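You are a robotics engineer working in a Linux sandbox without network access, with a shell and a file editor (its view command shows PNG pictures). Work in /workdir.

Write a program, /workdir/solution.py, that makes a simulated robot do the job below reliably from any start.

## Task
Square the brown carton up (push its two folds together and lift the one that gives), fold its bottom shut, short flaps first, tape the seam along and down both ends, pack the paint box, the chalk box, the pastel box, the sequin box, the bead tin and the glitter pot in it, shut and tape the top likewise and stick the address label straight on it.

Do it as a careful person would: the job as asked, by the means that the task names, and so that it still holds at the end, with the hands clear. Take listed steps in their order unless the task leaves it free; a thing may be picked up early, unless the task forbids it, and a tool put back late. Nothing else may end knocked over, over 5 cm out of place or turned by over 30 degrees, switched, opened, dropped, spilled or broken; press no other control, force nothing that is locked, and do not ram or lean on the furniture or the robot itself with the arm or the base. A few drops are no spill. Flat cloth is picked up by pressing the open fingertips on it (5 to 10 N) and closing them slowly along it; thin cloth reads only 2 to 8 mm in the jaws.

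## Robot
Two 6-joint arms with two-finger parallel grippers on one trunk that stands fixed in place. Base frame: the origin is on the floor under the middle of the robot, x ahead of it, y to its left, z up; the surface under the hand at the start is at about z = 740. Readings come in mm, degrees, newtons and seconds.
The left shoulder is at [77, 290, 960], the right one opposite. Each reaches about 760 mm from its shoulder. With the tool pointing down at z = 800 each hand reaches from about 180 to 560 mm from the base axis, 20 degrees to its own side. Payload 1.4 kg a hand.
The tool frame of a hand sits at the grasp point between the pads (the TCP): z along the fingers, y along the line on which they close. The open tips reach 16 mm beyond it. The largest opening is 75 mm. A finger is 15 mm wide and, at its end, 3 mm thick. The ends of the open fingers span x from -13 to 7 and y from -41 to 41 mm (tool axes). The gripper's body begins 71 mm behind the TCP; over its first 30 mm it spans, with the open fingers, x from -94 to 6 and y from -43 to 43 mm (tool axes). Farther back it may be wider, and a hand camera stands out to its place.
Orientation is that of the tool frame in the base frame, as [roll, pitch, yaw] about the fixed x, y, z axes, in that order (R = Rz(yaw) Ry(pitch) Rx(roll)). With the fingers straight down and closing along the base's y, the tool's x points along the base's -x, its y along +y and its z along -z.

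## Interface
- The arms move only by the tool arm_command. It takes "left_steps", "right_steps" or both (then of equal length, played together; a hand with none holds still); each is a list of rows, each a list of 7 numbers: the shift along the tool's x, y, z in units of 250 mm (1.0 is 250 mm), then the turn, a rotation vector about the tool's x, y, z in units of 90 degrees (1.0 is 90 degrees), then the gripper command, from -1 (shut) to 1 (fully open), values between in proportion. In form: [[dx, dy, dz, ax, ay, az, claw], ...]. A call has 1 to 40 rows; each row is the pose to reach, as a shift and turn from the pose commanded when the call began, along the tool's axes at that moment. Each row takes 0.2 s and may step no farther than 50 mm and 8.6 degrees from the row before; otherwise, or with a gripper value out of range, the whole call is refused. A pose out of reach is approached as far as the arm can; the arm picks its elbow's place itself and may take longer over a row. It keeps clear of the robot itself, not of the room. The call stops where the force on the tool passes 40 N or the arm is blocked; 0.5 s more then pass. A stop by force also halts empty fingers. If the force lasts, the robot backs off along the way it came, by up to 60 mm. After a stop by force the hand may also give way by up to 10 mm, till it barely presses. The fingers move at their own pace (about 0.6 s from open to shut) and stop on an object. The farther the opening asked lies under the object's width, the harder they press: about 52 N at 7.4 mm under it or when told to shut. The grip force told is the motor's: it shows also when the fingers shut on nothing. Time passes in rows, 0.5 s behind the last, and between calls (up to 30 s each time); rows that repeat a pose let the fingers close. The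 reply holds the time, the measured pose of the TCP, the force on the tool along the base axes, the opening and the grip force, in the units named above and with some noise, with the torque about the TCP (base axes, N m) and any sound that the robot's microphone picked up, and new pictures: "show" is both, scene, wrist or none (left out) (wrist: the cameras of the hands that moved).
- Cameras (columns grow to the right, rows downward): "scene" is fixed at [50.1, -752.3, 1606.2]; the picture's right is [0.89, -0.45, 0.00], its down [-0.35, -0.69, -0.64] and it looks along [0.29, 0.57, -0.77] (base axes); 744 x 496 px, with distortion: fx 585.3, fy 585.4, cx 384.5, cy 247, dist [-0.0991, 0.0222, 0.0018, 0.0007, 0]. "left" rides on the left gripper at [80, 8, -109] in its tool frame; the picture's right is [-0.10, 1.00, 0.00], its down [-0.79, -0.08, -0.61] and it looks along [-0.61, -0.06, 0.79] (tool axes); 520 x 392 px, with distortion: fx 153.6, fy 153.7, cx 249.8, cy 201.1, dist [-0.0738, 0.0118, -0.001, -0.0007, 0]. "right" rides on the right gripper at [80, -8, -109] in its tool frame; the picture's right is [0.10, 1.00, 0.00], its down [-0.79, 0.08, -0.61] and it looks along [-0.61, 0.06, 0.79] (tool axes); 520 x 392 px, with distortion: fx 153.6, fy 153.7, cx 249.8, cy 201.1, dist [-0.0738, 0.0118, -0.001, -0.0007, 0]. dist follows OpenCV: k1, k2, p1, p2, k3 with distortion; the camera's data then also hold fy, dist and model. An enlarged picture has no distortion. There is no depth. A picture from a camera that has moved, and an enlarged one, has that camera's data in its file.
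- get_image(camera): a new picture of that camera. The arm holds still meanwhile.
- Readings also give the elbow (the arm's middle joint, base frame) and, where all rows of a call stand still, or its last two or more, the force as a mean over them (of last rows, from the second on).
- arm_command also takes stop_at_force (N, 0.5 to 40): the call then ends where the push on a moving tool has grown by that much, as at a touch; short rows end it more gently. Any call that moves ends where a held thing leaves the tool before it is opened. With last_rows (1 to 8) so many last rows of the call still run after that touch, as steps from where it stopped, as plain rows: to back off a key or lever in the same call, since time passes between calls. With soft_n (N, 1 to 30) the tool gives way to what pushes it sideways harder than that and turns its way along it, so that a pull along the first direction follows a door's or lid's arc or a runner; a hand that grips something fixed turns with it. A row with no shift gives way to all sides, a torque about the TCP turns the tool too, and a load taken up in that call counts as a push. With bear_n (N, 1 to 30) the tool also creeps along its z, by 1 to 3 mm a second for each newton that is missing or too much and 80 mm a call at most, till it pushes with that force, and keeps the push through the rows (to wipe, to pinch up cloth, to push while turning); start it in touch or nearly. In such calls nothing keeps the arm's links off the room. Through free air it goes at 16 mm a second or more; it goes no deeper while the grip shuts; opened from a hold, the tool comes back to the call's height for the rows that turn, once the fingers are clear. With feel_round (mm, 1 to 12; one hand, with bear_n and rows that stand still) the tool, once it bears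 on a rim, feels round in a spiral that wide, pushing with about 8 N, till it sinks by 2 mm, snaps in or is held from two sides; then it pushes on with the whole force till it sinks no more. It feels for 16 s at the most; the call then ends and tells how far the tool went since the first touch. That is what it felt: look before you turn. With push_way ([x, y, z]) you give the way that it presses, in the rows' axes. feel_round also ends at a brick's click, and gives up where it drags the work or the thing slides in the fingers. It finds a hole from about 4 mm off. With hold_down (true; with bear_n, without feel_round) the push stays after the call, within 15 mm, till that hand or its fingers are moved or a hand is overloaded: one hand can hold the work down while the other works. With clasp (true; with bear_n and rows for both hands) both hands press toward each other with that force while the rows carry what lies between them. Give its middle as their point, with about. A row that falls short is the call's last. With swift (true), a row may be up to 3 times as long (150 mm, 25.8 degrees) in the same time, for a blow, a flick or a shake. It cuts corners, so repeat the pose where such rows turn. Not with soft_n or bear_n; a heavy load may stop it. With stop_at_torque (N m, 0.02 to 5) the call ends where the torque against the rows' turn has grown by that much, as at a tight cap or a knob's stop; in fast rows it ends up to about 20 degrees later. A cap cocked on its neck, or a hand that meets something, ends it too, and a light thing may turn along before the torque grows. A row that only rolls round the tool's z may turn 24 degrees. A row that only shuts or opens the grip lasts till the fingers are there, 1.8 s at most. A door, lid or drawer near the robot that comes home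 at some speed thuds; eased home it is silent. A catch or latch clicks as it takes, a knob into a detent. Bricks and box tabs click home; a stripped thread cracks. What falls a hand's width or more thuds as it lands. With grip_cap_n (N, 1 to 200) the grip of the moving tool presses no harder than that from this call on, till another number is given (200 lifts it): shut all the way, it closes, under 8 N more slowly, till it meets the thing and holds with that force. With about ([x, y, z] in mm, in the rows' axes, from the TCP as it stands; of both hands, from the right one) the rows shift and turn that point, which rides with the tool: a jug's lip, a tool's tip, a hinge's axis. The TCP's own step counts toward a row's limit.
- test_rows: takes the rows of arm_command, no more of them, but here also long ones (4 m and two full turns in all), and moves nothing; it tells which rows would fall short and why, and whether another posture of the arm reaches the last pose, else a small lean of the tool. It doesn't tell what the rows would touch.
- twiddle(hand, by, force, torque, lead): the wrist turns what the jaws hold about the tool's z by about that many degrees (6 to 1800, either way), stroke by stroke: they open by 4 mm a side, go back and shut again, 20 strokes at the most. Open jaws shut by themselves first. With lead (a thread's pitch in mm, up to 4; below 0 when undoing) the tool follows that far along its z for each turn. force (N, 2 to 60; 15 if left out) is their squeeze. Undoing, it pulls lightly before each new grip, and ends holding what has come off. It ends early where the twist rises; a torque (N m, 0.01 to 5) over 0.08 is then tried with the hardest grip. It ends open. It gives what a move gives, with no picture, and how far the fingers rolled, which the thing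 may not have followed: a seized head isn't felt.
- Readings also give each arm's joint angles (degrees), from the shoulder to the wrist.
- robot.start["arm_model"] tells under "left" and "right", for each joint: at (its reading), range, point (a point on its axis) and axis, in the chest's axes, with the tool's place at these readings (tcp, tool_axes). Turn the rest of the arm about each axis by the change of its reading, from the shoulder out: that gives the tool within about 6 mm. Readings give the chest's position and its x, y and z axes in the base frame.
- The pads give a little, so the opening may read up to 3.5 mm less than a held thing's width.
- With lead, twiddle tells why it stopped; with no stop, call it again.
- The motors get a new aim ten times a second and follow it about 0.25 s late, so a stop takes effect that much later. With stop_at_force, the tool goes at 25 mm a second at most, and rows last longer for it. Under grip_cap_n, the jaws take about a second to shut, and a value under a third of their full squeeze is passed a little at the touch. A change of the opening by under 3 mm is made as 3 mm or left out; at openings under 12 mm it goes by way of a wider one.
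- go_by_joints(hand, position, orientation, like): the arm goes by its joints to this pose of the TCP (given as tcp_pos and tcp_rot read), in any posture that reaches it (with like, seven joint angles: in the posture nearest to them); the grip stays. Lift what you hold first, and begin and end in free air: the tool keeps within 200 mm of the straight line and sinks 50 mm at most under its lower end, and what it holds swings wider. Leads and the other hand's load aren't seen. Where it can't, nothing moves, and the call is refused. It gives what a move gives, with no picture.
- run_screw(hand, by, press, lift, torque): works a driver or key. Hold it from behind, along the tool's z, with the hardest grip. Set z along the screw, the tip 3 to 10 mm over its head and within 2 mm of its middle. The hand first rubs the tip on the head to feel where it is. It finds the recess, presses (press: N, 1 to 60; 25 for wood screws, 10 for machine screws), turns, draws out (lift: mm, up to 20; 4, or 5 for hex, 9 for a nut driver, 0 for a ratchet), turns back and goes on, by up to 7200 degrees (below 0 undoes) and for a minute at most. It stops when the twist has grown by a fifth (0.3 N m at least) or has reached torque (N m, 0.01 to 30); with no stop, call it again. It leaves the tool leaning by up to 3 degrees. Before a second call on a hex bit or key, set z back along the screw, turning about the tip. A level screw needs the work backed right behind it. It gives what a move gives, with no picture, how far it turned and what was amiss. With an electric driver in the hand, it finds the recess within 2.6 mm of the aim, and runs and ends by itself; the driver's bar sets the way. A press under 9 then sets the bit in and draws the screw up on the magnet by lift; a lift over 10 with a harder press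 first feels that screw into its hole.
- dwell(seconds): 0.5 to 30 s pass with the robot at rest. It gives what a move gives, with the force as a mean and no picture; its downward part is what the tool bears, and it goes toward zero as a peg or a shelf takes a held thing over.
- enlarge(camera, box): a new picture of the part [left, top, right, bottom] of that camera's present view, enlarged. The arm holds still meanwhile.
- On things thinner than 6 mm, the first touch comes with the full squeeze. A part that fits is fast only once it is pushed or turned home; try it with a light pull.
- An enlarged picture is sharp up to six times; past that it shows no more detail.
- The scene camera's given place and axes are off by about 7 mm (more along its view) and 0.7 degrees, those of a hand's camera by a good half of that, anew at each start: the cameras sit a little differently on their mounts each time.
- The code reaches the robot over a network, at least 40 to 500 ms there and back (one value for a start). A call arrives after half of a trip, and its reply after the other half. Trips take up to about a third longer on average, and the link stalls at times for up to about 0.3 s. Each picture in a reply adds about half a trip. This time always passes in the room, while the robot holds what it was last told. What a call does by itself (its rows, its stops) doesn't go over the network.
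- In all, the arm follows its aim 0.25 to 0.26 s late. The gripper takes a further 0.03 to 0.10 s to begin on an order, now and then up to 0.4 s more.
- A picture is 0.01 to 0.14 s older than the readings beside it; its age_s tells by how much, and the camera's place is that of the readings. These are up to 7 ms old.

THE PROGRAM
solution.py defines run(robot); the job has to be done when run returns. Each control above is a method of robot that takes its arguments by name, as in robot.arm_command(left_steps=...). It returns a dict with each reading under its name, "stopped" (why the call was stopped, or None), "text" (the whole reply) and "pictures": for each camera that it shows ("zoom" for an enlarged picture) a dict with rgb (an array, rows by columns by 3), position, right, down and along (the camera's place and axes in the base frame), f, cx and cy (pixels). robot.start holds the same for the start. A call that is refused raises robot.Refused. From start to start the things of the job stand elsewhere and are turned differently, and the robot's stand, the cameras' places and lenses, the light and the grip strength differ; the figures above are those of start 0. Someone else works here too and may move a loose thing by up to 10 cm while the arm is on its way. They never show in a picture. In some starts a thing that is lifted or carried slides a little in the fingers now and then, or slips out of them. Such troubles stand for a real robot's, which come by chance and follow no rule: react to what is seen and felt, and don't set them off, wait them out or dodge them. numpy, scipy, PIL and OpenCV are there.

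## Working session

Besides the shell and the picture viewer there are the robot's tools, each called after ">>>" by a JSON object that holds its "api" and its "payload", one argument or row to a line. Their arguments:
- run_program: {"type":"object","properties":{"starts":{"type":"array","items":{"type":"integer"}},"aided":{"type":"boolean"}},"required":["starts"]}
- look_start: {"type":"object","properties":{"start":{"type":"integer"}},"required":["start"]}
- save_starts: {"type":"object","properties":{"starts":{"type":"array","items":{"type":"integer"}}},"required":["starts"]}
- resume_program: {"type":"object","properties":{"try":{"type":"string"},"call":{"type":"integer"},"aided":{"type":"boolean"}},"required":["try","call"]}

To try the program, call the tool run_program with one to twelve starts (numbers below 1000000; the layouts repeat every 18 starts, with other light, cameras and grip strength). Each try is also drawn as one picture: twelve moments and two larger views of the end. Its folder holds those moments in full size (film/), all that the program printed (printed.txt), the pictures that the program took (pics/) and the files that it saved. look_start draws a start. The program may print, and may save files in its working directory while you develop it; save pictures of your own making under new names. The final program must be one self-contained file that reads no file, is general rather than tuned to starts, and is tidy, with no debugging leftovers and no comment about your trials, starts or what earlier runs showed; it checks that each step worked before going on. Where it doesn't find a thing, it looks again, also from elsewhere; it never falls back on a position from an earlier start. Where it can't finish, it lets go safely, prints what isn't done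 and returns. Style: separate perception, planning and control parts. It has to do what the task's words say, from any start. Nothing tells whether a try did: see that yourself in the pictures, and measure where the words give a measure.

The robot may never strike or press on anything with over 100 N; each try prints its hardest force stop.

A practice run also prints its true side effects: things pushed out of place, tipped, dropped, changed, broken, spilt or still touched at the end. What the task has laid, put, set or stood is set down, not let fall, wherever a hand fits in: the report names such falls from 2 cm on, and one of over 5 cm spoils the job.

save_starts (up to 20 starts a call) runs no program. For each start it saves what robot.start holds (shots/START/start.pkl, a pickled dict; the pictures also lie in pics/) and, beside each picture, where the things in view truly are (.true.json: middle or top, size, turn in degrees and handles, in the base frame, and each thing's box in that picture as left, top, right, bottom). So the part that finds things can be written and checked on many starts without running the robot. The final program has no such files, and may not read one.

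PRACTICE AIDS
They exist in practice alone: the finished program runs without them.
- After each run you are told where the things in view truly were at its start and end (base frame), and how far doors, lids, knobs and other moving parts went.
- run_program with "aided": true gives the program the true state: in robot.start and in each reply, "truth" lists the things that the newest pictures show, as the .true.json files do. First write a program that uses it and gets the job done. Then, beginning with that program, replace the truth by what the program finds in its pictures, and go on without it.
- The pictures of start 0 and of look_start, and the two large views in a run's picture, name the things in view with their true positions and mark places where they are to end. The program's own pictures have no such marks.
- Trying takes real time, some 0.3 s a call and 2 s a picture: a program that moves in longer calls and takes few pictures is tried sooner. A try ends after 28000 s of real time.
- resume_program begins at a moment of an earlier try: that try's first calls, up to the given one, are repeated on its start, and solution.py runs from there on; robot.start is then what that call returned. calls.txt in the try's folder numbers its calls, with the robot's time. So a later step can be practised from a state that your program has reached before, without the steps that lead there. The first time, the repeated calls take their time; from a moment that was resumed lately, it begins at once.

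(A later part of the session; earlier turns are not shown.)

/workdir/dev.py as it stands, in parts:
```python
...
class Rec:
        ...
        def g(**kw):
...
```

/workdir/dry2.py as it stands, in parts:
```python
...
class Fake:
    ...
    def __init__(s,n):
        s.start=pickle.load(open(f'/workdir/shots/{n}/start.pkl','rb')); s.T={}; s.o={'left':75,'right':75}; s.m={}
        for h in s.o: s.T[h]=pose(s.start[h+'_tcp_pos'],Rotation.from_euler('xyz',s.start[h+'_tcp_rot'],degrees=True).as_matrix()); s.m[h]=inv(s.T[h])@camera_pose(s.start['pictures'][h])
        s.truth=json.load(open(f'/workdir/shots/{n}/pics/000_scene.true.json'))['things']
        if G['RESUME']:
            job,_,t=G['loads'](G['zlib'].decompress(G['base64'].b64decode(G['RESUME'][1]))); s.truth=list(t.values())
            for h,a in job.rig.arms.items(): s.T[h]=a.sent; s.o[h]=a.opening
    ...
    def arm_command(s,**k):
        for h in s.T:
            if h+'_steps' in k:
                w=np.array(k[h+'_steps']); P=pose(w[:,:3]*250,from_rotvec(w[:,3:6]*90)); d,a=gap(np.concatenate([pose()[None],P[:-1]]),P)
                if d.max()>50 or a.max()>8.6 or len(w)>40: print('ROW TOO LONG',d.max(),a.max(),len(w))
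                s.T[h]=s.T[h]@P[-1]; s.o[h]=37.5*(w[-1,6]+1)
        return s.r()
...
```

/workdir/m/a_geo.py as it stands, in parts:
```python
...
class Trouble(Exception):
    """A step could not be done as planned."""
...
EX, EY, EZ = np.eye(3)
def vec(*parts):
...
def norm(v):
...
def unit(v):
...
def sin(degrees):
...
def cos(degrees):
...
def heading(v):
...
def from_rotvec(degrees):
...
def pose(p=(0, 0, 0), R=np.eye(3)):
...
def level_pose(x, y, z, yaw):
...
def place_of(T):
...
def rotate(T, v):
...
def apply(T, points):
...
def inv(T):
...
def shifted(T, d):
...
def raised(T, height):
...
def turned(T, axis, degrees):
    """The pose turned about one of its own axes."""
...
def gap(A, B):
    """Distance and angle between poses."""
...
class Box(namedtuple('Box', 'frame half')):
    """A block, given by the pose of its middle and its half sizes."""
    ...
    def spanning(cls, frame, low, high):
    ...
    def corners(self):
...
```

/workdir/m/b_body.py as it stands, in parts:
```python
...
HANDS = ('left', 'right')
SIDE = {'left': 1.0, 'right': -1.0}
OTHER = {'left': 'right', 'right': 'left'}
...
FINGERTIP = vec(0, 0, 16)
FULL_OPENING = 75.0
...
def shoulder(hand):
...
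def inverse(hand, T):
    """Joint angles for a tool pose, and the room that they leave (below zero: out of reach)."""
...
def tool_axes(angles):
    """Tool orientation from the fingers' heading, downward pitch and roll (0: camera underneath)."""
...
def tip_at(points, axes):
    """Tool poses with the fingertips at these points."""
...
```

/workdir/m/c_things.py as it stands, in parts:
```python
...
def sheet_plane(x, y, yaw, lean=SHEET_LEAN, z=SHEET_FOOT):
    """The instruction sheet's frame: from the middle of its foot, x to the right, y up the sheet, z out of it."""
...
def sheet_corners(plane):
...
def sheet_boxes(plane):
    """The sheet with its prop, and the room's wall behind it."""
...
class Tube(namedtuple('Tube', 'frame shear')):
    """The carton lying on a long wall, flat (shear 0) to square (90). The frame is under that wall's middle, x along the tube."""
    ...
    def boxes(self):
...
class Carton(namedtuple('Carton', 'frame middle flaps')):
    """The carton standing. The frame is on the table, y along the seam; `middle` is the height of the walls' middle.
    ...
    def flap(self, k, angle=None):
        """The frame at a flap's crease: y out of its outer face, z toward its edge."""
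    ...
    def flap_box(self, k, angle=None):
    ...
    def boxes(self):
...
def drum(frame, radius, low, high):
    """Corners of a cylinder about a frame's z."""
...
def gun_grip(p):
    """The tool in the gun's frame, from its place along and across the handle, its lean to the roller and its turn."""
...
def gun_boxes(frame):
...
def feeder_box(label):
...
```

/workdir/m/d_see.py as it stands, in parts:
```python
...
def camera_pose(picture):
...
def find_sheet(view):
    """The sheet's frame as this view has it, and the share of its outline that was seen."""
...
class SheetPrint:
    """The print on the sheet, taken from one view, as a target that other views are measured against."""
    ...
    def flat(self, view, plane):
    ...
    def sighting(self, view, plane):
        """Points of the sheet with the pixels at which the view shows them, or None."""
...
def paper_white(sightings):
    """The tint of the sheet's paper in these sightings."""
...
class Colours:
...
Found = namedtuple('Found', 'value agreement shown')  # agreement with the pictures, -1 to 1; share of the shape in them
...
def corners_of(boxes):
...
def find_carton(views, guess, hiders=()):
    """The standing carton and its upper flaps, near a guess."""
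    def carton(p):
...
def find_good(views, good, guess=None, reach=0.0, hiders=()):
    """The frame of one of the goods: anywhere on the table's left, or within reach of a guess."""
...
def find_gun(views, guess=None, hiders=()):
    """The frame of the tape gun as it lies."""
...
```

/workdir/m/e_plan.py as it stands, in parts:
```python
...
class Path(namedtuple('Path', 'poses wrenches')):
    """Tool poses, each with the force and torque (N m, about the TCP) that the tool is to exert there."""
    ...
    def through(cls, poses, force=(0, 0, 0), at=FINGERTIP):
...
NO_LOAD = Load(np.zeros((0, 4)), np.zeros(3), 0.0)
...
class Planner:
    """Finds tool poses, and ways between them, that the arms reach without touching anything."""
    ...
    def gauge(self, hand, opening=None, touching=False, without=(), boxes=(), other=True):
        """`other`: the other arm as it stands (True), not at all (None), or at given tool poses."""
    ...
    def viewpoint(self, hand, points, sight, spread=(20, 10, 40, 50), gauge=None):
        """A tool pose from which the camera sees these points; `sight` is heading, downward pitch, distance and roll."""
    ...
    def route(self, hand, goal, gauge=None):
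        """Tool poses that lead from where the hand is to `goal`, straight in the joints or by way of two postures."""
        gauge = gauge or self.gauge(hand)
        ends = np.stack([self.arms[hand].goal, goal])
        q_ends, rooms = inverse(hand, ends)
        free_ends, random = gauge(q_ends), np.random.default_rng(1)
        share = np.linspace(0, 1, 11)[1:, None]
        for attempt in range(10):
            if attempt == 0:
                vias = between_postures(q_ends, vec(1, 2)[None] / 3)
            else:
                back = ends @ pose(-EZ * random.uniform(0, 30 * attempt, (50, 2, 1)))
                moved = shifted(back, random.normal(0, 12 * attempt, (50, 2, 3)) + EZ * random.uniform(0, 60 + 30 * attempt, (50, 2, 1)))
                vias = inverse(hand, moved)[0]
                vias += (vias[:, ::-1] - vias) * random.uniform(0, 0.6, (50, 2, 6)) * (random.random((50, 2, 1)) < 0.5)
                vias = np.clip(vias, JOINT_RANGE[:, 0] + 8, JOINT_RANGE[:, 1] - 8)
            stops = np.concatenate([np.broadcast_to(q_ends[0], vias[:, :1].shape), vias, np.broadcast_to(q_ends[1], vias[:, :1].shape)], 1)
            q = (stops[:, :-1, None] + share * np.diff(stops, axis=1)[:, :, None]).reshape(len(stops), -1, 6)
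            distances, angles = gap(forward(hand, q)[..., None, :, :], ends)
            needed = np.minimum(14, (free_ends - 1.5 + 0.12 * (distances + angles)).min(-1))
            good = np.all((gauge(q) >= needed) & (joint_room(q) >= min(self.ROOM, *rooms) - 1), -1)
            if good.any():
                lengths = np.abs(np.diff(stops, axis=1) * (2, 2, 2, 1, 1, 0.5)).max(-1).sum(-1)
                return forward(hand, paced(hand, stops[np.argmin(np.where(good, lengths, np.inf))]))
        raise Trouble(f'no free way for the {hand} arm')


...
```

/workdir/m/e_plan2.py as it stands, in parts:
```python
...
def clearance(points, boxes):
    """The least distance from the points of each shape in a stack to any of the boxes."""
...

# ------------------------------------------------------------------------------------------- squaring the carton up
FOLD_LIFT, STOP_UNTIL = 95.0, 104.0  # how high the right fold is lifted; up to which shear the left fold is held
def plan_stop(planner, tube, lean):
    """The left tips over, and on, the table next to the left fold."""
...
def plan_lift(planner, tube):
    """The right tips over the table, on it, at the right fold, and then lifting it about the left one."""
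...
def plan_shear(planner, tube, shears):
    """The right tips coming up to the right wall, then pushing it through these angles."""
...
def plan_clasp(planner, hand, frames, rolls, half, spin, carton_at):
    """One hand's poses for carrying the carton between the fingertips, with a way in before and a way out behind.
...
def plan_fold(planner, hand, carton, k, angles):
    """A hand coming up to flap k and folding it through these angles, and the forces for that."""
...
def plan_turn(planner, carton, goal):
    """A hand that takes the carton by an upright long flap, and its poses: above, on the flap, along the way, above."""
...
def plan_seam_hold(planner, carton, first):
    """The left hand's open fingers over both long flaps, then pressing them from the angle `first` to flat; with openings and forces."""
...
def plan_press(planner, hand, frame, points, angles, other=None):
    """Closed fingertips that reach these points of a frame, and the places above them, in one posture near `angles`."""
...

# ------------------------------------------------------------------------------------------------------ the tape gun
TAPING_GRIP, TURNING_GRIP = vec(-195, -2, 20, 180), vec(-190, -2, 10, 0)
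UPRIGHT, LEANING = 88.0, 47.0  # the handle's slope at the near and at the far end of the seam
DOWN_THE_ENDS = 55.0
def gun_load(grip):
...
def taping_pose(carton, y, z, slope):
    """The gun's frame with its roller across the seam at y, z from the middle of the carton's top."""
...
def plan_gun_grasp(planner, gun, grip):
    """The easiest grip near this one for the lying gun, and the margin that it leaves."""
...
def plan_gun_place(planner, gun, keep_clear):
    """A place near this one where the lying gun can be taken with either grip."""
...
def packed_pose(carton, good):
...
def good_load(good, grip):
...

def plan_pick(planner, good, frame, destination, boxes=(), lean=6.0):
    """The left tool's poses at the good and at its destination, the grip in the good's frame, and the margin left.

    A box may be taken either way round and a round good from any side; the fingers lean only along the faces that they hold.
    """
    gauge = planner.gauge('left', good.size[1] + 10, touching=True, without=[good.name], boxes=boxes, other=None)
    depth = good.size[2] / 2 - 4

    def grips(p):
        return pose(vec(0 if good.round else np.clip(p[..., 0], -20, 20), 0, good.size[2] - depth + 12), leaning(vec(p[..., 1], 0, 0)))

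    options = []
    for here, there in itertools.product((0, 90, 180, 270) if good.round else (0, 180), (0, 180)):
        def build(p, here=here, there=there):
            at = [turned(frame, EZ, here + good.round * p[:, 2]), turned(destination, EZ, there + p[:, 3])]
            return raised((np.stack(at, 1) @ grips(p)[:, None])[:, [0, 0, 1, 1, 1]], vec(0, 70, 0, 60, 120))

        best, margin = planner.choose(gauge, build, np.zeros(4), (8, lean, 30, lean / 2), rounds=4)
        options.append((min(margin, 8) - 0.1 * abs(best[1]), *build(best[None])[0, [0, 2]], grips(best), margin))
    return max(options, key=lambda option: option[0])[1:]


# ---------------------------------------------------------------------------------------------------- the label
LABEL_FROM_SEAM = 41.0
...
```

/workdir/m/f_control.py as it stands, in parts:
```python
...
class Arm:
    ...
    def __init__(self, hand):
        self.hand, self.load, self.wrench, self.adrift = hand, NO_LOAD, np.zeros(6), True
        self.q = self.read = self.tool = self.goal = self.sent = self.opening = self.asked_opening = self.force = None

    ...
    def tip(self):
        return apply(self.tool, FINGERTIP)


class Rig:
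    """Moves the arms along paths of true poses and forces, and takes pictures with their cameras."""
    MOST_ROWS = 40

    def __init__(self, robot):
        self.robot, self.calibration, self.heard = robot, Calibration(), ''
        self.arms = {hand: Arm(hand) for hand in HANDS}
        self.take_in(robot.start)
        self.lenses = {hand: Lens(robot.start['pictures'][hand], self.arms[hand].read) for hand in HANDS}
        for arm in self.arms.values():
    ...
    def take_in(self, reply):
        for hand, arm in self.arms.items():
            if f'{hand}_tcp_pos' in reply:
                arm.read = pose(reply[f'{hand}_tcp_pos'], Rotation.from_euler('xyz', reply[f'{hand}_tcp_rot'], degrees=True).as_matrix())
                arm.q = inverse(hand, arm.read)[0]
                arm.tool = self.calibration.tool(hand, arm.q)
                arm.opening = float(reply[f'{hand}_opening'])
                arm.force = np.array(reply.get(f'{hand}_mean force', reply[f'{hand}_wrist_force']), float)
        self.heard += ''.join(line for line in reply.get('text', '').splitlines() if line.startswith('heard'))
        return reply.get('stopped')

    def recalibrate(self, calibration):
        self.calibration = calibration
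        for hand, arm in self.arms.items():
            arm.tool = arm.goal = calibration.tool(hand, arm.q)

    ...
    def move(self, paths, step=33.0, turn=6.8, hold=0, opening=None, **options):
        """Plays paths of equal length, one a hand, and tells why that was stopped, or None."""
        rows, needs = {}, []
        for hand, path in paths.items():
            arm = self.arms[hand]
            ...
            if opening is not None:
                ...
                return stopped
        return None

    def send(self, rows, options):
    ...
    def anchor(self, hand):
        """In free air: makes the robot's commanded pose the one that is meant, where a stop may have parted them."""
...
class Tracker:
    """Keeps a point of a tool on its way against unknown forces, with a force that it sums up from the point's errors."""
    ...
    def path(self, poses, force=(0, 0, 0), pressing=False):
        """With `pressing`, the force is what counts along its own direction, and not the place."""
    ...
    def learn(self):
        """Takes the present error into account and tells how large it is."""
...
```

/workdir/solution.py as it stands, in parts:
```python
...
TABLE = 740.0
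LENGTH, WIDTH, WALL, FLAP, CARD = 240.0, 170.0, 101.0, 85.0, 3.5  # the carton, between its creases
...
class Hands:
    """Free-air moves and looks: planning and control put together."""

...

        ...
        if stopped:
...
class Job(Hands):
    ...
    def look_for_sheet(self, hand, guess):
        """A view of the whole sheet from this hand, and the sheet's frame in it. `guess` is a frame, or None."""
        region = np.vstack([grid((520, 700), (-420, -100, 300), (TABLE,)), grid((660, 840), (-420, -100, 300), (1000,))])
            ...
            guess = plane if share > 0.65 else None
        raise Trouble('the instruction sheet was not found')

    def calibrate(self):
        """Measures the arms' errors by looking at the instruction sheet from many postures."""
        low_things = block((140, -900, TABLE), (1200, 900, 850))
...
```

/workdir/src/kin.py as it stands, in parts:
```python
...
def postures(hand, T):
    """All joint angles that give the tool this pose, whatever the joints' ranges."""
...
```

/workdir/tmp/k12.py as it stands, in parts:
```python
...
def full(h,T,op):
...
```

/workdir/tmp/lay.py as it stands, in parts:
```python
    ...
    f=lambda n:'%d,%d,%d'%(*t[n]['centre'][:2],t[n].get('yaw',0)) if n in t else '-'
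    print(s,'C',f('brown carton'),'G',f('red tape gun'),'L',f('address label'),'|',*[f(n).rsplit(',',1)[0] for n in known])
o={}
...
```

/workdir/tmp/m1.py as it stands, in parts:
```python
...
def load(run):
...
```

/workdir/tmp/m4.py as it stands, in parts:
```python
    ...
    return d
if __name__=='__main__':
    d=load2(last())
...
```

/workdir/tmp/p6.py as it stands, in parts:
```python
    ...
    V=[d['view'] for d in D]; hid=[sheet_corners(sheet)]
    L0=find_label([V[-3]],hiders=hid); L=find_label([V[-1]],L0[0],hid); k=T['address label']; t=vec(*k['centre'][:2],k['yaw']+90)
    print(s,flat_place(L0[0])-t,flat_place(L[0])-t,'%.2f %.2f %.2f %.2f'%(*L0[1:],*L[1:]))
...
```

View /workdir/tmp/a.png

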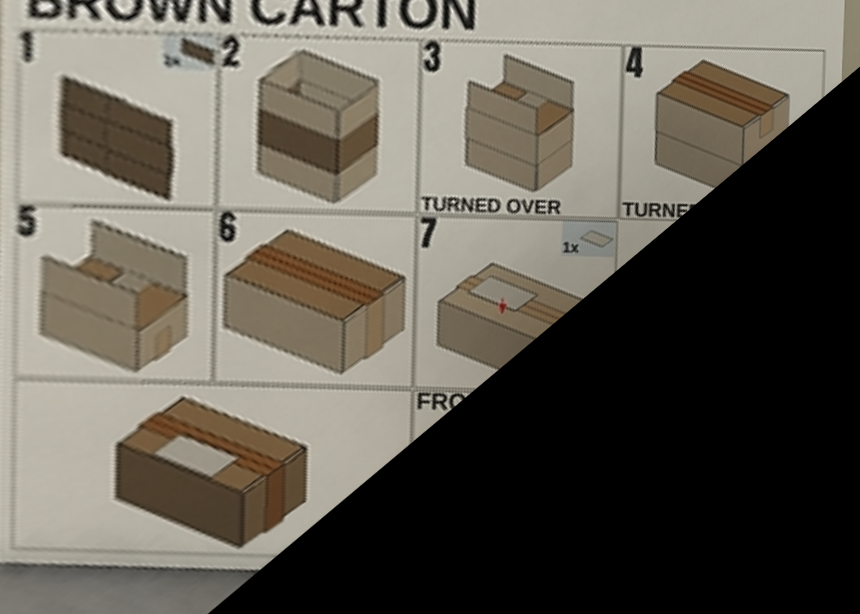

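```bash
cd /workdir && cat > m/g_job.py <<'E'
# ======================================================================================================= the job
def block(low, high):
    return Box.spanning(pose(), low, high)


def grid(xs, ys, zs):
    return np.array(list(itertools.product(xs, ys, zs)), float)


def spread_out(points, factor):
    return points.mean(0) + (points - points.mean(0)) * factor


def outline(boxes):
    return np.concatenate(corners_of(boxes))


class Hands:
    """Free-air moves and looks: planning and control put together."""

    def __init__(self, robot):
        self.rig = Rig(robot)
        self.arms = self.rig.arms
        self.planner = Planner(self.arms)
        self.obstacles = self.planner.obstacles

    def move(self, paths, **options):
        stopped = self.rig.move(paths, **options)
        if stopped:
            raise Trouble(f'a move was stopped: {stopped}')

    def go(self, hand, goal, opening=None, **gauge_options):
        """Takes the hand to a pose through free air; an idle arm that is in the way is parked."""
        arm, second = self.arms[hand], self.arms[OTHER[hand]]
        if arm.adrift:
            self.rig.anchor(hand)
        widest = max(arm.opening, opening or 0)
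        alone, beside = (self.planner.gauge(hand, widest, **gauge_options, other=other) for other in (None, True))
        q = inverse(hand, goal)[0]
        way = None if beside(q) < min(alone(q), 0) and second.idle else self.planner.route(hand, goal, beside)
        if way is None and second.idle:
            self.park(second.hand)
            way = self.planner.route(hand, goal, self.planner.gauge(hand, widest, **gauge_options))
        if way is None:
            raise Trouble(f'no free way for the {hand} arm')
        self.move({hand: way}, hold=1, opening=opening)
        self.rig.anchor(hand)

    def park(self, hand):
        way = self.planner.route(hand, tip_at(vec(290, 390 * SIDE[hand], 1060), tool_axes((15 * SIDE[hand], 70, 0))))
        if way is not None:
            self.move({hand: way})

    def view(self, hand, points, sight, **search_options):
        self.go(hand, self.planner.viewpoint(hand, points, sight, **search_options))
        return self.rig.look(hand, points)

    def view_from_above(self, hand, points, distance, attempt=0):
        """Each further attempt looks from another side."""
        facing = heading(points.mean(0) - vec(100, 330 * SIDE[hand], 0))
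        turn, pitch, farther = ((0, 58, 1), (-30, 72, 1.15), (30, 48, 1.15), (0, 82, 1.3))[attempt % 4]
        return self.view(hand, points, (facing + turn * SIDE[hand], pitch, distance * farther, 0))

    def follow(self, trackers, targets, **options):
        """Moves the tracked hands through their targets, (pose, force) each, one after the other."""
        for row in zip(*targets):
            self.move({t.arm.hand: t.path(*target) for t, target in zip(trackers, row)}, **options)
            for tracker in trackers:
                tracker.learn()


class Bench(Hands):
    """Keeps track of where the things are. Each see_ method looks, again and from elsewhere if need be."""
    ATTEMPTS = 4

    def __init__(self, robot):
        super().__init__(robot)
        self.sheet = self.tube = self.carton = self.gun = self.label = None
        self.goods = {}

    def look_for_sheet(self, hand, guess):
        """A view of the whole sheet from this hand, and the sheet's frame in it. `guess` is a frame, or None."""
        region = np.vstack([grid((520, 700), (-420, -100, 300), (TABLE,)), grid((660, 840), (-420, -100, 300), (1000,))])
        for pitch in (30, 36, 24, 45, 30):
            points = region if guess is None else spread_out(sheet_corners(guess), 1.3)
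            sight = (0.6 * heading(points.mean(0) - shoulder(hand)), pitch, 560 if guess is None else 480, 0)
            view = self.view(hand, points, sight, spread=(12, 6, 40, 15))
            plane, share = find_sheet(view)
            if share > 0.88 and guess is not None:
                return view, plane
            guess = plane if share > 0.65 else None
        raise Trouble('the instruction sheet was not found')

    def calibrate(self):
        """Measures the arms' errors by looking at the instruction sheet from many postures."""
        self.obstacles['unknown'] = [block((140, -900, TABLE), (1200, 900, 850))]
        self.obstacles['sheet'] = [block((490, -900, TABLE), (1200, 900, 1030))]
        sightings, target, plane = [], None, None
        for hand in ('right', 'left'):
            self.park(OTHER[hand])
            self.rig.grip(hand, 0)
            view, plane = self.look_for_sheet(hand, plane)
            self.obstacles['sheet'] = sheet_boxes(shifted(plane, -50 * EX))
            target = target or SheetPrint(view, plane)
            facing, own = heading(place_of(plane) - shoulder(hand)), [target.sighting(view, plane)]
            for turn, pitch, distance, roll in ((-25, 25, 330, 75), (20, 55, 330, 80), (0, 60, 300, 0), (-20, 55, 330, -80),
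                                                (25, 20, 330, -70), (0, 12, 330, 20)):
                view = self.view(hand, sheet_corners(plane), (facing + turn, pitch, distance, roll), spread=(12, 8, 40, 20))
                own.append(target.sighting(view, plane))
            own = [sighting for sighting in own if sighting]
            if len(own) < 4:
                raise Trouble(f'the {hand} camera saw too little of the instruction sheet')
            self.rig.lenses[hand].white = paper_white(own)
            sightings += own
        calibration, self.sheet, error = calibrate(sightings, plane)
        if error > 1.0:
            raise Trouble('the pictures of the instruction sheet do not agree')
        self.rig.recalibrate(calibration)
        self.obstacles['sheet'] = sheet_boxes(self.sheet)

    def hiders(self, *names):
        return corners_of([box for name in names for box in self.obstacles.get(name, [])])

    def see(self, what, hands, points, distance, find, least=0.55):
        """`find` gets views of these points; gives what it finds once the pictures agree with that."""
        for attempt in range(self.ATTEMPTS):
            area = spread_out(points, 1 + 0.4 * attempt)
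            found = find([self.view_from_above(hand, area, distance, attempt) for hand in hands])
            if found.agreement >= least and found.shown >= 0.6:
                return found.value
        raise Trouble(f'{what} was not found')

    def see_tube(self):
        points = grid((150, 600), (-400, 260), (TABLE,)) if self.tube is None else spread_out(outline(self.tube.boxes()), 1.25)
        self.set_tube(self.see('the carton', HANDS, points, 430, lambda views: find_tube(views, self.tube, self.hiders('gun'))))

    def set_tube(self, tube):
        self.tube, self.obstacles['carton'] = tube, tube.boxes()

    def see_carton(self, hands=HANDS):
        points = spread_out(outline(self.carton.boxes()), 1.3)
        self.set_carton(self.see('the carton', hands, points, 420, lambda views: find_carton(views, self.carton, self.hiders('gun'))))

    def set_carton(self, carton):
        self.carton, self.obstacles['carton'] = carton, carton.boxes()

    def see_gun(self):
        if self.gun is None:
            self.set_gun(self.see('the tape gun', ['right'], grid((200, 650), (-600, -230), (TABLE,)), 430, find_gun, 0.3))
        points = spread_out(outline(gun_boxes(self.gun)), 1.3)
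        self.set_gun(self.see('the tape gun', ['right'], points, 320, lambda views: find_gun(views, self.gun, self.hiders('carton'))))

    def set_gun(self, gun):
        self.gun, self.obstacles['gun'] = gun, gun_boxes(gun)

    def see_label(self):
        hiders = [sheet_corners(self.sheet)]
        if self.label is None:
            points = grid((530, 820), (-600, -220), (TABLE + 40,))
            self.label = self.see('the label', ['right'], points, 400, lambda views: find_label(views, None, hiders))
        points = spread_out(feeder_box(self.label).corners(), 1.8)
        self.label = self.see('the label', ['right'], points, 270, lambda views: find_label(views, self.label, hiders))
        self.obstacles['feeder'] = [feeder_box(self.label)]

    def search_goods(self, goods):
        """Finds these goods roughly, anywhere on the table's left."""
        views, area = [], grid((190, 470, 750), (80, 300, 540), (TABLE,))
        for attempt in range(self.ATTEMPTS):
            views.append(self.view_from_above('left', area, 440, attempt))
            found = {good: find_good(views, good, hiders=self.hiders('carton') + [sheet_corners(self.sheet)]) for good in goods if attempt}
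            for good in [good for good in found if found[good].agreement >= 0.25]:
                self.set_good(good, found[good].value)
                goods = [other for other in goods if other != good]
            if not goods:
                return
        raise Trouble(f'the {goods[0].name} was not found')

    def see_good(self, good):
        for attempt in range(self.ATTEMPTS):
            guess = self.goods[good]
            view = self.view_from_above('left', drum(guess, 110, 0, 30), 260, attempt)
            found = find_good([view], good, guess, 110, self.hiders('carton'))
            if found.agreement >= 0.33 and found.shown > 0.85:
                return self.set_good(good, found.value)
            self.search_goods([good])
        raise Trouble(f'the {good.name} was not seen well')

    def set_good(self, good, frame):
        self.goods[good], self.obstacles[good.name] = frame, [good.box(frame)]

    def survey(self):
        self.see_tube()
        self.see_gun()
        self.see_label()
        self.search_goods(GOODS)
        self.obstacles['unknown'] = [block((0, 560, TABLE), (1200, 1200, 800)), block((0, -1200, TABLE), (1200, -640, 800))]


E
cat > m/h_job.py <<'E'
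SHORT_YAW, LONG_YAW = -11.0, 56.0  # how the carton stands for its short flaps, and for its long flaps and the tape


class Job(Bench):
    def __init__(self, robot):
        super().__init__(robot)
        self.station = self.gun_home = self.grip = None

    def steps(self):
        def closing(end):
            return [(f'fold the short {end} flaps', self.fold_short_flaps), (f'fold the long {end} flaps', self.fold_long_flaps),
                    (f'tape the {end}', self.tape)]

        return ([('calibrate', self.calibrate), ('find the things', self.survey), ('square the carton up', self.square_up),
                 ('stand it bottom up', self.stand_up)] + closing('bottom') + [('turn the carton over', self.turn_over)]
                + [(f'pack the {good.name}', lambda good=good: self.pack(good)) for good in GOODS]
                + closing('top') + [('put the tape gun back', self.return_gun), ('stick the label on', self.stick_label)])

    # ------------------------------------------------------------------------------------------------ squaring up
    def square_up(self):
        for attempt in range(7):
            self.see_tube()
            if 84 <= self.tube.shear <= 100:
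                return
            if self.tube.shear < 15:
                self.break_open()
            else:
                self.push_over(attempt)
        raise Trouble('the carton does not stay square')

    def break_open(self):
        """Pushes the two folds together with the right one lifted, harder and harder, until the carton gives."""
        left, right = self.arms['left'], self.arms['right']
        stop, lift = plan_stop(self.planner, self.tube, 30), plan_lift(self.planner, self.tube)
        across = self.tube.frame[:3, 1]
        self.go('left', stop[0], 0)
        self.go('right', lift[0], 0)
        self.move({'left': raised(stop[1], 12), 'right': raised(lift[1], 12)}, step=12)
        self.move({'left': Path.through(stop[1], -5 * EZ), 'right': Path.through(lift[1], -4 * EZ)}, step=5, hold=2)
        lift = raised(lift, right.tip[2] - TABLE + 1)
        self.move({'left': Path.through(stop[1], -20 * EZ - 4 * across), 'right': lift[1]}, step=5, hold=1)
        self.move({'right': Path.through(lift[2], 5 * across)}, step=4, hold=2)
        lift = shifted(lift, across * (across @ place_of(right.tool - lift[2])))
        line = unit(left.tip - apply(lift[2:], FINGERTIP))
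        self.move({'right': Path.through(lift[2:], 8 * line)}, step=8, turn=3, hold=1)
        span = norm(left.tip - right.tip)
        for force in range(12, 37, 3):
            if span < LENGTH + WIDTH - 20 or norm(left.tip - right.tip) < span - 14:
                break
            self.move({'left': Path.through(stop[1], -20 * EZ - 0.55 * force * across), 'right': Path.through(lift[-1], force * line[-1])},
                      step=4, hold=1)
        self.move({'left': stop[1], 'right': right.tool}, step=10)
        self.move({'right': shifted(right.goal, -70 * across)}, step=6)
        self.set_tube(self.tube._replace(shear=40))
        self.move({'left': stop[0], 'right': shifted(right.goal, 50 * EZ - 20 * across)}, step=15)

    def push_over(self, attempt):
        """Leans the tube well past square and holds it there, since it springs back."""
        shears = np.r_[np.linspace(min(self.tube.shear, 90) - 6, STOP_UNTIL, 6), 114, 124, 132, 137 + attempt]
        stop, push = plan_stop(self.planner, self.tube, 48), plan_shear(self.planner, self.tube, shears)
        self.go('left', stop[0], 0)
        self.go('right', push[0], 0)
        self.move({'left': Path.through(stop[1], -2 * EZ), 'right': push[1]}, step=10, hold=1)
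        self.move({'right': push[2:8]}, step=10)
        self.move({'left': shifted(stop[1], rotate(self.tube.frame, ((0, 45, 40), (0, 190, 140))))}, step=20)
        self.move({'right': push[8:]}, step=6, hold=20 + 10 * attempt)
        self.move({'right': push[:5:-1]}, step=10)
        self.move({'right': shifted(push[6], rotate(self.tube.frame, (0, -70, 40)))}, step=12)
        self.set_tube(self.tube._replace(shear=90))

    # ------------------------------------------------------------------------------------------------ carrying the carton
    def carry(self, frames, rolls, half, body, spin, weight=0.7):
        """Takes the carton between the fingertips of both hands through these frames and rolls, and lets go of it."""
        def carton_at(frames, rolls):
            return [Box.spanning(turned(frames, EY, rolls), *body)]

        plans = {hand: plan_clasp(self.planner, hand, frames, rolls, half, spin, carton_at) for hand in HANDS}
        for hand in HANDS:
            self.go(hand, plans[hand][0], 0)
        self.move({hand: plans[hand][1] for hand in HANDS}, step=15)
        squeeze = {hand: -SIDE[hand] * (6 + weight / 2) * frames[:, :3, 1] for hand in HANDS}
        self.move({hand: Path.through(plans[hand][2], squeeze[hand][0]) for hand in HANDS}, step=5, hold=2)
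        gripped = abs(norm(self.arms['left'].tip - self.arms['right'].tip) - 2 * half) < 12
        if gripped:
            self.move({hand: Path.through(plans[hand][3:-3], squeeze[hand][1:-1] + EZ * weight / 2) for hand in HANDS}, step=10, turn=4)
            self.move({hand: Path.through(plans[hand][-3], squeeze[hand][-1]) for hand in HANDS}, step=5, hold=2)
        out = [-2, -1] if gripped else [1, 0]
        self.move({hand: plans[hand][out] for hand in HANDS}, step=8)
        return gripped

    def stand_up(self):
        self.station = plan_station(self.planner, self.sheet)
        for attempt in range(3):
            if attempt:
                self.square_up()
            grasp = self.tube.frame @ pose(vec(0, -cos(self.tube.shear), sin(self.tube.shear)) * WIDTH / 2 + EZ * CARD / 2)
            goal = level_pose(*self.station, TABLE, SHORT_YAW)
            frames = np.concatenate([raised(grasp, vec(0, 25)), raised(goal, vec(*[175] * 7, ON_FLAPS + 8, ON_FLAPS - 3))])
            size = vec(ON_FLAPS, (LENGTH + CARD) / 2, (WIDTH + CARD) / 2)
            if self.carry(frames, np.r_[0, 0, np.linspace(0, 92, 7), 92, 92], size[1], (-size, size), -35):
                self.set_carton(Carton(goal, ON_FLAPS, np.zeros(4)))
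                return self.see_carton()
        raise Trouble('the carton could not be taken by its ends')

    def turn_over(self):
        """Rolls the carton end over end, held by its long walls near the open end."""
        height = ON_FLAPS - FLIP_OFFSET
        size = vec((LENGTH + CARD) / 2, (WIDTH + CARD) / 2)
        for _ in range(3):
            self.see_carton()
            grasp = turned(self.carton.facing(LONG_YAW).frame, EZ, -90)
            goal = level_pose(*self.station, TABLE, -15)
            down = ON_BOTTOM + FLIP_OFFSET
            frames = np.concatenate([raised(grasp, height + vec(0, 25)), raised(goal, vec(*[185] * 11, down + 25, down - 3))])
            rolls = np.r_[0, 0, np.linspace(0, 186, 11), 186, 186]
            if self.carry(frames, rolls, size[1], ((*-size, -height), (*size, ON_BOTTOM + FLIP_OFFSET)), -150):
                self.set_carton(Carton(turned(goal, EZ, 90), ON_BOTTOM, np.zeros(4)))
                return self.turn_to(SHORT_YAW)
        raise Trouble('the carton could not be taken by its sides')

    def turn_to(self, yaw):
        """Slides the open carton round to this yaw at its station, held by an upright long flap."""
        for _ in range(4):
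            self.see_carton()
            self.set_carton(self.carton.facing(yaw))
            goal = level_pose(*self.station, TABLE, yaw)
            distance, angle = gap(self.carton.frame, goal)
            if distance < 20 and angle < 7:
                return
            hand, poses = plan_turn(self.planner, self.carton, goal)
            self.go(hand, poses[0], 44)
            self.move({hand: poses[1]}, step=12, hold=1)
            if self.rig.grip(hand, 0) > 1:
                self.move({hand: poses[2:-1]}, step=12, turn=3, hold=2)
                self.set_carton(self.carton._replace(frame=goal))
            self.rig.grip(hand, 44)
            self.move({hand: raised(self.arms[hand].goal, 60)}, step=15)
            self.rig.grip(hand, 0)
        raise Trouble('the carton could not be turned')

    # ------------------------------------------------------------------------------------------------ folding
    def fold(self, sides, last):
        """Each hand folds the flap of its side to this angle; they push against each other, so the carton stays put."""
        angles = np.linspace(max(0.0, min(*self.carton.flaps[sides], 90) - 10), last, int(last / 11))
        plans = {hand: plan_fold(self.planner, hand, self.carton, k, angles) for hand, k in zip(HANDS, sides)}
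        for hand, (poses, _) in plans.items():
            self.go(hand, poses[0], 0)
        self.move({hand: poses[1] for hand, (poses, _) in plans.items()}, step=12)
        trackers = [Tracker(self.arms[hand]) for hand in HANDS]
        self.follow(trackers, [[*zip(poses[2:], forces[2:]), (poses[-1], forces[-1])] for poses, forces in plans.values()], step=8)
        self.move({hand: poses[-2::-1] for hand, (poses, _) in plans.items()}, step=14)
        flaps = self.carton.flaps.copy()
        flaps[sides] = 0.6 * last
        self.set_carton(self.carton._replace(flaps=flaps))

    def fold_short_flaps(self):
        self.turn_to(SHORT_YAW)
        for _ in range(3):
            self.fold([0, 2], 148)
            self.turn_to(SHORT_YAW)
            if self.carton.flaps[[0, 2]].min() > 70:
                return
        raise Trouble('the short flaps do not stay down')

    def fold_long_flaps(self):
        self.turn_to(LONG_YAW)
        for _ in range(3):
            self.fold([3, 1], 90)
            self.see_carton()
            if self.carton.flaps[[1, 3]].min() > 36:
                return
        raise Trouble('the long flaps do not stay bent')

    # ------------------------------------------------------------------------------------------------ the tape gun
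    def take_gun(self, nominal):
        """Grips the lying gun by its handle and lifts it."""
        for _ in range(3):
            self.grip = plan_gun_grasp(self.planner, self.gun, nominal)[0]
            grasp = self.gun @ gun_grip(self.grip)
            self.go('right', raised(grasp, 70), 52)
            found = find_gun([self.rig.look('right', outline(gun_boxes(self.gun)))], self.gun)
            if found.agreement > 0.4 and gap(found.value @ ROLL, self.gun @ ROLL)[0] < 10:
                self.move({'right': grasp}, step=10, hold=2)
                if abs(self.rig.grip('right', 0) - 21) < 4:
                    self.arms['right'].load, self.obstacles['gun'] = gun_load(self.grip), []
                    self.move({'right': raised(grasp, vec(15, 90))}, step=8, hold=1)
                    return self.measure_grip()
                self.rig.grip('right', 52)
                self.move({'right': raised(grasp, 70)}, step=12)
            self.see_gun()
        raise Trouble('the tape gun could not be gripped')

    def measure_grip(self):
        """The handle may slide in the fingers: sees how it lies in them now."""
        arm = self.arms['right']
        view = self.rig.look('right', outline(gun_boxes(arm.tool @ inv(gun_grip(self.grip)))))
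        found = find_grip(view, arm.tool, self.grip)
        if arm.opening < 15 or found.agreement < 0.4:
            raise Trouble('the tape gun has slipped out')
        self.grip, arm.load = found.value, gun_load(found.value)

    def lay_gun(self, place):
        arm = self.arms['right']
        self.go('right', raised(place @ gun_grip(self.grip), 70))
        self.measure_grip()
        grasp = place @ gun_grip(self.grip)
        self.move({'right': raised(grasp, 12)}, step=10)
        arm.load = NO_LOAD
        self.move({'right': raised(grasp, -1)}, step=4, hold=2)
        self.rig.grip('right', 52)
        self.move({'right': raised(grasp, 70)}, step=12)
        self.set_gun(place)
        self.rig.grip('right', 0)

    def fetch_gun(self):
        """Takes the gun with the camera on the roller's side, after turning it on the table if the wrist needs that."""
        self.see_gun()
        if self.gun_home is None:
            self.gun_home = self.gun
        for _ in range(3):
            if plan_gun_grasp(self.planner, self.gun, TAPING_GRIP)[1] >= -2:
                return self.take_gun(TAPING_GRIP)
            place = plan_gun_place(self.planner, self.gun, [block((*self.station - 165, TABLE), (*self.station + 165, 900))])
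            self.take_gun(TURNING_GRIP)
            self.lay_gun(place)
            self.see_gun()
        raise Trouble('the tape gun lies out of reach')

    def return_gun(self):
        for _ in range(3):
            self.see_gun()
            distance, angle = gap(self.gun @ pose(GUN_CENTRE), self.gun_home @ pose(GUN_CENTRE))
            if distance < 20 and angle < 10:
                return
            self.take_gun(TURNING_GRIP)
            self.lay_gun(self.gun_home)
        raise Trouble('the tape gun is not back in its place')

    # ------------------------------------------------------------------------------------------------ taping
    def hold_seam(self):
        """The left fingers press both long flaps flat."""
        poses, openings, forces = plan_seam_hold(self.planner, self.carton, max(self.carton.flaps[[1, 3]].min() - 3, 36))
        self.go('left', poses[0], FULL_OPENING)
        self.move({'left': poses[1]}, step=10)
        for tool, opening, force in zip(poses[2:], openings[2:], forces[2:]):
            self.move({'left': Path.through(tool, -force * EZ)}, step=6, hold=1, opening=opening)
        self.move({'left': Path.through(poses[-1], -22 * EZ)}, step=6, hold=2)
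        self.set_carton(self.carton._replace(flaps=np.full(4, 90.0)))
        if self.arms['left'].tip[2] > TABLE + self.carton.top + 8:
            raise Trouble('the long flaps do not go down')

    def press(self, hand, tool, force):
        self.go(hand, raised(tool, 35), 0)
        self.move({hand: raised(tool, 6)}, step=10)
        self.move({hand: Path.through(tool, -force * EZ)}, step=5, hold=2)

    def lift_off(self, hand, height=35):
        self.move({hand: raised(self.arms[hand].goal, vec(3, height))}, step=8)

    def roll(self, tracker, stations):
        """Takes the roller through stations: y, z, the handle's slope, and the push along y and z."""
        for y, z, slope, *push in stations:
            tool = taping_pose(self.carton, y, z, slope) @ gun_grip(self.grip)
            for _ in range(3):
                self.move({'right': tracker.path(tool, rotate(self.carton.frame, (0, *push)), any(push))}, step=8, turn=3, hold=1)
                if tracker.learn() < 5:
                    break

    def tape(self):
        self.fetch_gun()
        gun_place = self.gun
        self.see_carton(['left'])
        self.hold_seam()
        wall = (LENGTH + CARD) / 2 + ROLLER
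        self.go('right', taping_pose(self.carton, -wall - 22, 25, UPRIGHT) @ gun_grip(self.grip))
        self.measure_grip()
        tracker = Tracker(self.arms['right'], place_of(inv(gun_grip(self.grip))), 0.6)
        self.roll(tracker, [(-wall - 14, -DOWN_THE_ENDS, UPRIGHT, 0, 0)])
        self.roll(tracker, [(-wall, z, UPRIGHT, 4.5, 0) for z in np.linspace(-DOWN_THE_ENDS, -8, 4)])
        self.roll(tracker, [(-wall + 4, 9, UPRIGHT, 3, -3)] + [(y, ROLLER, UPRIGHT, 0, -5.5) for y in (-112, -94, -76)])
        self.lift_off('left')
        side = plan_press(self.planner, 'left', raised(self.carton.frame, self.carton.top), [(56, 20, 0)], (-165, 48, -70))[0]
        self.press('left', side, 22)
        self.roll(tracker, [(y, ROLLER, np.interp(y, (-76, 100), (UPRIGHT, LEANING)), 0, -5.5) for y in np.linspace(-55, 112, 9)])
        self.roll(tracker, [(wall - 4, 9, LEANING, -3.5, -3.5)] + [(wall, z, LEANING, -5, 0) for z in np.linspace(-10, -DOWN_THE_ENDS, 4)])
        self.roll(tracker, [(wall + 20, -DOWN_THE_ENDS, LEANING, 0, 0), (wall + 60, -30, 60, 0, 0), (wall + 60, 50, 70, 0, 0)])
        self.lift_off('left', 60)
        self.lay_gun(gun_place)
        self.see_carton()
        if self.carton.flaps.min() < 80:
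            raise Trouble('the tape does not hold the flaps')

    # ------------------------------------------------------------------------------------------------ packing
    def pack(self, good):
        arm = self.arms['left']
        for _ in range(5):
            self.see_carton(['right'])
            self.see_good(good)
            destination = packed_pose(self.carton, good)
            here, there, grip, margin = plan_pick(self.planner, good, self.goods[good], destination)
            staged = margin < -4
            if staged:
                destination = plan_staging(self.planner, good)
                here, there, grip, margin = plan_pick(self.planner, good, self.goods[good], destination, 30)
                if margin < -5:
                    raise Trouble(f'the {good.name} lies out of reach')
            if not self.pick(good, here, grip):
                continue
            above = raised(there, 70 if staged else TABLE + self.carton.middle + ON_FLAPS + 25 - destination[2, 3])
            self.go('left', above)
            self.move({'left': raised(there, 14)}, step=12, hold=1)
            self.move({'left': raised(there, -1.5)}, step=4, hold=2)
            held = arm.opening > good.size[1] - 6
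            self.rig.grip('left', good.size[1] + 9)
            arm.load = NO_LOAD
            self.move({'left': [raised(there, 25), above]}, step=12)
            self.rig.grip('left', 0)
            if held and not staged:
                self.goods[good] = destination
                return
            self.set_good(good, destination if staged else self.goods[good])
        raise Trouble(f'the {good.name} could not be packed')

    def pick(self, good, grasp, grip):
        arm, frame, opening = self.arms['left'], self.goods[good], min(good.size[1] + 20, FULL_OPENING)
        self.go('left', raised(grasp, 70), opening)
        found = find_good([self.rig.look('left', drum(frame, 70, 0, 30))], good, frame, 12)
        if found.agreement < 0.25 or gap(found.value, frame)[0] > 9:
            return False
        self.move({'left': shifted(grasp, place_of(found.value - frame))}, step=10, hold=2)
        if abs(self.rig.grip('left', 0) - good.size[1] + 1) < 4.5:
            arm.load, self.obstacles[good.name] = good_load(good, grip), []
            self.move({'left': raised(arm.goal, vec(15, 70))}, step=10, hold=1)
            if arm.opening > good.size[1] - 6:
                return True
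        arm.load = NO_LOAD
        self.rig.grip('left', opening)
        self.move({'left': raised(grasp, 70)}, step=12)
        return False

    # ------------------------------------------------------------------------------------------------ the label
    def stick_label(self):
        pass
E
cat >> m/e_plan2.py <<'E'
def plan_station(planner, sheet):
    """Where the carton is to stand while it is worked on."""
    places = vec(min(sheet[0, 3] - 168, 400), np.arange(-120, 1, 10), TABLE + 10)
    goods = [box for good in GOODS for box in planner.obstacles[good.name]]
    free = np.minimum(clearance(places[:, None], goods), 185) + 0.5 * np.minimum(clearance(places[:, None], planner.obstacles['gun']), 300)
    return places[np.argmax(free - 0.1 * np.abs(places[:, 1] + 50)), :2]


def plan_staging(planner, good):
    """A free place near the left arm for a good that lies too far away to be taken upright."""
    places = np.array([(x, y, TABLE + 10) for x in range(330, 520, 20) for y in range(130, 400, 20)], float)
    free = clearance(places[:, None], [box for name, some in planner.obstacles.items() if name != good.name for box in some])
    place = places[np.argmax(np.minimum(free, 110) - 0.1 * norm(places[:, :2] - (430, 270)))]
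    return level_pose(*place[:2], TABLE, 0)


E
sed -i 's/^def plan_pick(planner, good, frame, destination, boxes=(), lean=6.0):/def plan_pick(planner, good, frame, destination, lean=6.0):/; s/without=\[good.name\], boxes=boxes, other=None)/without=[good.name], other=None)/' m/e_plan2.py
sed -i 's/^SHORT_YAW, LONG_YAW = .*/&\nFLIP_OFFSET = 30.0  # how far from the middle of its walls the carton is held to be turned over/' m/h_job.py
python3 - <<'E'
s=open('/workdir/m/e_plan.py').read()
s=s.replace("        raise Trouble(f'no free way for the {hand} arm')\n","        return None\n").replace("straight in the joints or by way of two postures.\"\"\"","straight in the joints or by way of two postures; or None.\"\"\"")
open('/workdir/m/e_plan.py','w').write(s)
s=open('/workdir/m/f_control.py').read()
s=s.replace('''        return apply(self.tool, FINGERTIP)
''','''        return apply(self.tool, FINGERTIP)

    @property
    def idle(self):
        return self.load.weight == 0 and not self.wrench.any()
''')
open('/workdir/m/f_control.py','w').write(s)
E
cat > ideal.py <<'E'
# offline: the whole job in an ideal world, to see whether everything can be planned
from t import *
import traceback
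src=open('/workdir/dry2.py').read()
L=pickle.load(open('/workdir/tmp/layouts.pkl','rb'))
class Fake:
    class Refused(Exception): pass
    def __init__(s,n):
        s.start=pickle.load(open(f'/workdir/shots/{n}/start.pkl','rb')); s.T={}; s.o={'left':75,'right':75}; s.m={}; s.calls=s.pics=s.rows=0; s.width=None
        for h in s.o: s.T[h]=pose(s.start[h+'_tcp_pos'],Rotation.from_euler('xyz',s.start[h+'_tcp_rot'],degrees=True).as_matrix()); s.m[h]=inv(s.T[h])@camera_pose(s.start['pictures'][h])
    def r(s):
        d=dict(stopped=None,text='t: 0',t=0); s.calls+=1
        for h,T in s.T.items():
            a=s.job.arms[h]; T=s.real.get(h,T) if hasattr(s,'real') else T
            d.update({h+'_tcp_pos':T[:3,3],h+'_tcp_rot':Rotation.from_matrix(T[:3,:3]).as_euler('xyz',degrees=True),h+'_wrist_force':[0,0,0],h+'_opening':s.o[h]})
        return d
    def arm_command(s,**k):
        for h in s.T:
            if h+'_steps' in k:
                w=np.array(k[h+'_steps']); P=pose(w[:,:3]*250,from_rotvec(w[:,3:6]*90)); d,a=gap(np.concatenate([pose()[None],P[:-1]]),P); s.rows+=len(w)
                if d.max()>50 or a.max()>8.6 or len(w)>40: print('ROW TOO LONG',d.max(),a.max(),len(w),STEP)
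                s.T[h]=s.T[h]@P[-1]; s.o[h]=max(37.5*(w[-1,6]+1),s.width(h))
        return s.r()
    def go_by_joints(s,hand,position,orientation,**k): return s.r()
    def __getattr__(s,n):
        if n=='real': raise AttributeError
        return lambda **k:s.r()
def world(n):
    global find_tube,find_carton,find_gun,find_label,find_good,find_grip,STEP
    t=L[n]; R=Fake(n); job=R.job=Job(R); F=lambda v:Found(v,1,1); P=lambda k,z,d=0:level_pose(*t[k]['centre'][:2],z,t[k]['yaw']+d)
    tube=Tube(P('brown carton',TABLE,90),2); gun=P('red tape gun',TABLE+GUN_LYING)@pose((141.5,-50.5,0))
    find_tube=lambda v,g=None,h=():F(g or tube); find_carton=lambda v,g,h=():F(g); find_gun=lambda v,g=None,h=():F(gun if g is None else g)
    find_label=lambda v,g=None,h=():F(P('address label',815,90)); find_good=lambda v,good,guess=None,reach=0,hiders=():F(P(good.name,TABLE) if guess is None else guess)
    find_grip=lambda v,tool,g:F(g)
    def look(hand,points): R.pics+=1
    job.rig.look=look
    def width(h):
        a=job.arms[h]; p=place_of(a.goal); c=[0]
        if a.load.weight and R.o[h]>0: return R.o[h] if a.asked_opening==0 else 0
        if h=='right' and job.gun is not None and norm(apply(inv(job.gun),p)-(-192,32.5,0))<15: c.append(21)
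        c+=[g.size[1]-1 for g,f in job.goods.items() if h=='left' and job.obstacles[g.name] and norm(p-place_of(f))<45]
        if job.carton is not None and any(job.carton.flap_box(k).distance(p[None])[0]<2 for k in(1,3)): c.append(3)
        if job.label is not None and hasattr(job,'pinch'): c.append(0.3)
        return max(c)
    R.width=width
    send=job.rig.send
    def ideal_send(rows,o):
        s=send(rows,o)
        for h in rows: a=job.arms[h]; a.tool=a.goal; a.read=a.sent
        for h,a in job.arms.items(): a.tool=a.goal
        return s
    job.rig.send=ideal_send
    edge=SHEETS[n]; job.sheet=sheet_plane(*edge); job.obstacles['sheet']=sheet_boxes(job.sheet); job.obstacles['unknown']=[block((140,-900,TABLE),(1200,900,850))]
    for a in job.arms.values(): a.adrift=False
    return job,R
SHEETS=pickle.load(open('/workdir/tmp/sheets.pkl','rb'))
_solve=Planner.solve; MARG={}
def solve(self,gauge,build,centre,spread,what,cost=None,least=-3.0):
    b,P=_solve(self,gauge,build,centre,spread,what,cost,-99); q,room=inverse(gauge.hand,P); m=(room.min()-4,gauge(q).min())
    if min(m)<least:
        try: b,P=_solve(self,gauge,build,centre,spread,what,cost,least); q,room=inverse(gauge.hand,P); m=(room.min()-4,gauge(q).min())
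        except Trouble: pass
    if min(m)<LIM: print('   ',STEP,gauge.hand[0],what,'room %.0f@%d free %.0f@%d'%(m[0],room.argmin(),m[1],gauge(q).argmin()),b.round(),q[room.argmin()].round() if m[0]<0 else '')
    return b,P
Planner.solve=solve; LIM=float(os.environ.get('LIM',-1))
if __name__=='__main__':
    for n in map(int,sys.argv[1].split(',')):
        job,R=world(n); t0=time.time(); print('layout',n)
        for STEP,(name,f) in list(enumerate(job.steps()))[1:int(sys.argv[2]) if len(sys.argv)>2 else None]:
            try: f()
            except Exception as e: print('  FAIL',STEP,name,repr(e),[ (x.name,x.lineno) for x in traceback.extract_tb(e.__traceback__)][1:]); break
        print('  station',job.station,'calls',R.calls,'rows',R.rows,'pics',R.pics,'%.0fs'%(time.time()-t0))
E
./py - <<'E'
from t import *
L=pickle.load(open('tmp/layouts.pkl','rb'))
for s in (0,4,5,7): print(s,pickle.load(open(f'tmp/cal48_{s}.pkl','rb'))[1][:2,3],L[s]['address label']['centre'],L[s]['brown carton']['centre'])
E
```

```text
0 [ 539.1 -148.5] [602.0, -460.0, 815.0] [262.0, -102.0, 742.0]
4 [ 641.2 -166.1] [681.0, -525.0, 815.0] [441.0, -61.0, 742.0]
5 [567.4  19.2] [650.0, -284.0, 815.0] [363.0, 83.0, 742.0]
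7 [702.1 -90.9] [749.0, -414.0, 815.0] [470.0, -42.0, 742.0]
```

```bash
cd /workdir && ./py - <<'E'
from t import *
L=pickle.load(open('tmp/layouts.pkl','rb')); S={}
for s in range(18):
    if 'brown carton' in L[s]: S[s]=(max(L[s]['address label']['centre'][0]-65,525),L[s]['brown carton']['centre'][1]-60,0)
for s in (0,4,5,7): S[s]=(*pickle.load(open(f'tmp/cal48_{s}.pkl','rb'))[1][:2,3],0)
pickle.dump(S,open('tmp/sheets.pkl','wb'))
E
export OMP_NUM_THREADS=1 OPENBLAS_NUM_THREADS=1; (timeout 500 ./py ideal.py 4 > tmp/i1.txt 2>&1 &  timeout 500 ./py ideal.py 0 > tmp/i2.txt 2>&1; wait); cut -c1-200 tmp/i1.txt tmp/i2.txt
```

```text
layout 4
  FAIL 1 find the things AttributeError("'NoneType' object has no attribute 'rgb'") [('survey', 192), ('see_tube', 135), ('see', 128), ('<lambda>', 135), ('find_tube', 373), ('locate', 322), ('cardboa
  station None calls 2 rows 27 pics 2 1s
layout 0
  FAIL 1 find the things AttributeError("'NoneType' object has no attribute 'rgb'") [('survey', 192), ('see_tube', 135), ('see', 128), ('<lambda>', 135), ('find_tube', 373), ('locate', 322), ('cardboa
  station None calls 2 rows 18 pics 2 1s
```

```bash
cd /workdir && sed -i '1,2s/^from t import \*/exec(open("\/workdir\/t.py").read())/' ideal.py && sed -i 's/^cd \/workdir; PYTHONPATH/cd \/workdir; OMP_NUM_THREADS=1 OPENBLAS_NUM_THREADS=1 PYTHONPATH/' py && cat > id <<'E'
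#!/bin/bash
# ./id layoutsA layoutsB [until]
cd /workdir; timeout 560 ./py ideal.py $1 $3 > tmp/i1.txt 2>&1 & timeout 560 ./py ideal.py $2 $3 > tmp/i2.txt 2>&1; wait; cut -c1-220 tmp/i1.txt tmp/i2.txt
E
chmod +x id; ./id 4 0
```

```text
layout 4
    7 l clasp the carton room 1@0 free -8@2 [-154.   37.   14.   16.   23.] 
  FAIL 8 pack the paint box Trouble('the paint box could not be packed') [('<lambda>', 17), ('pack', 323)]
  station [400. -50.] calls 235 rows 2408 pics 55 62s
layout 0
    3 r clasp the carton room -2@0 free 1@0 [-52.  14.  12.   8.  14.] [ -37.   28.  126.   86.   27. -116.]
  FAIL 8 pack the paint box Trouble('the paint box could not be packed') [('<lambda>', 17), ('pack', 323)]
  station [371.1 -90. ] calls 237 rows 2379 pics 55 61s
```

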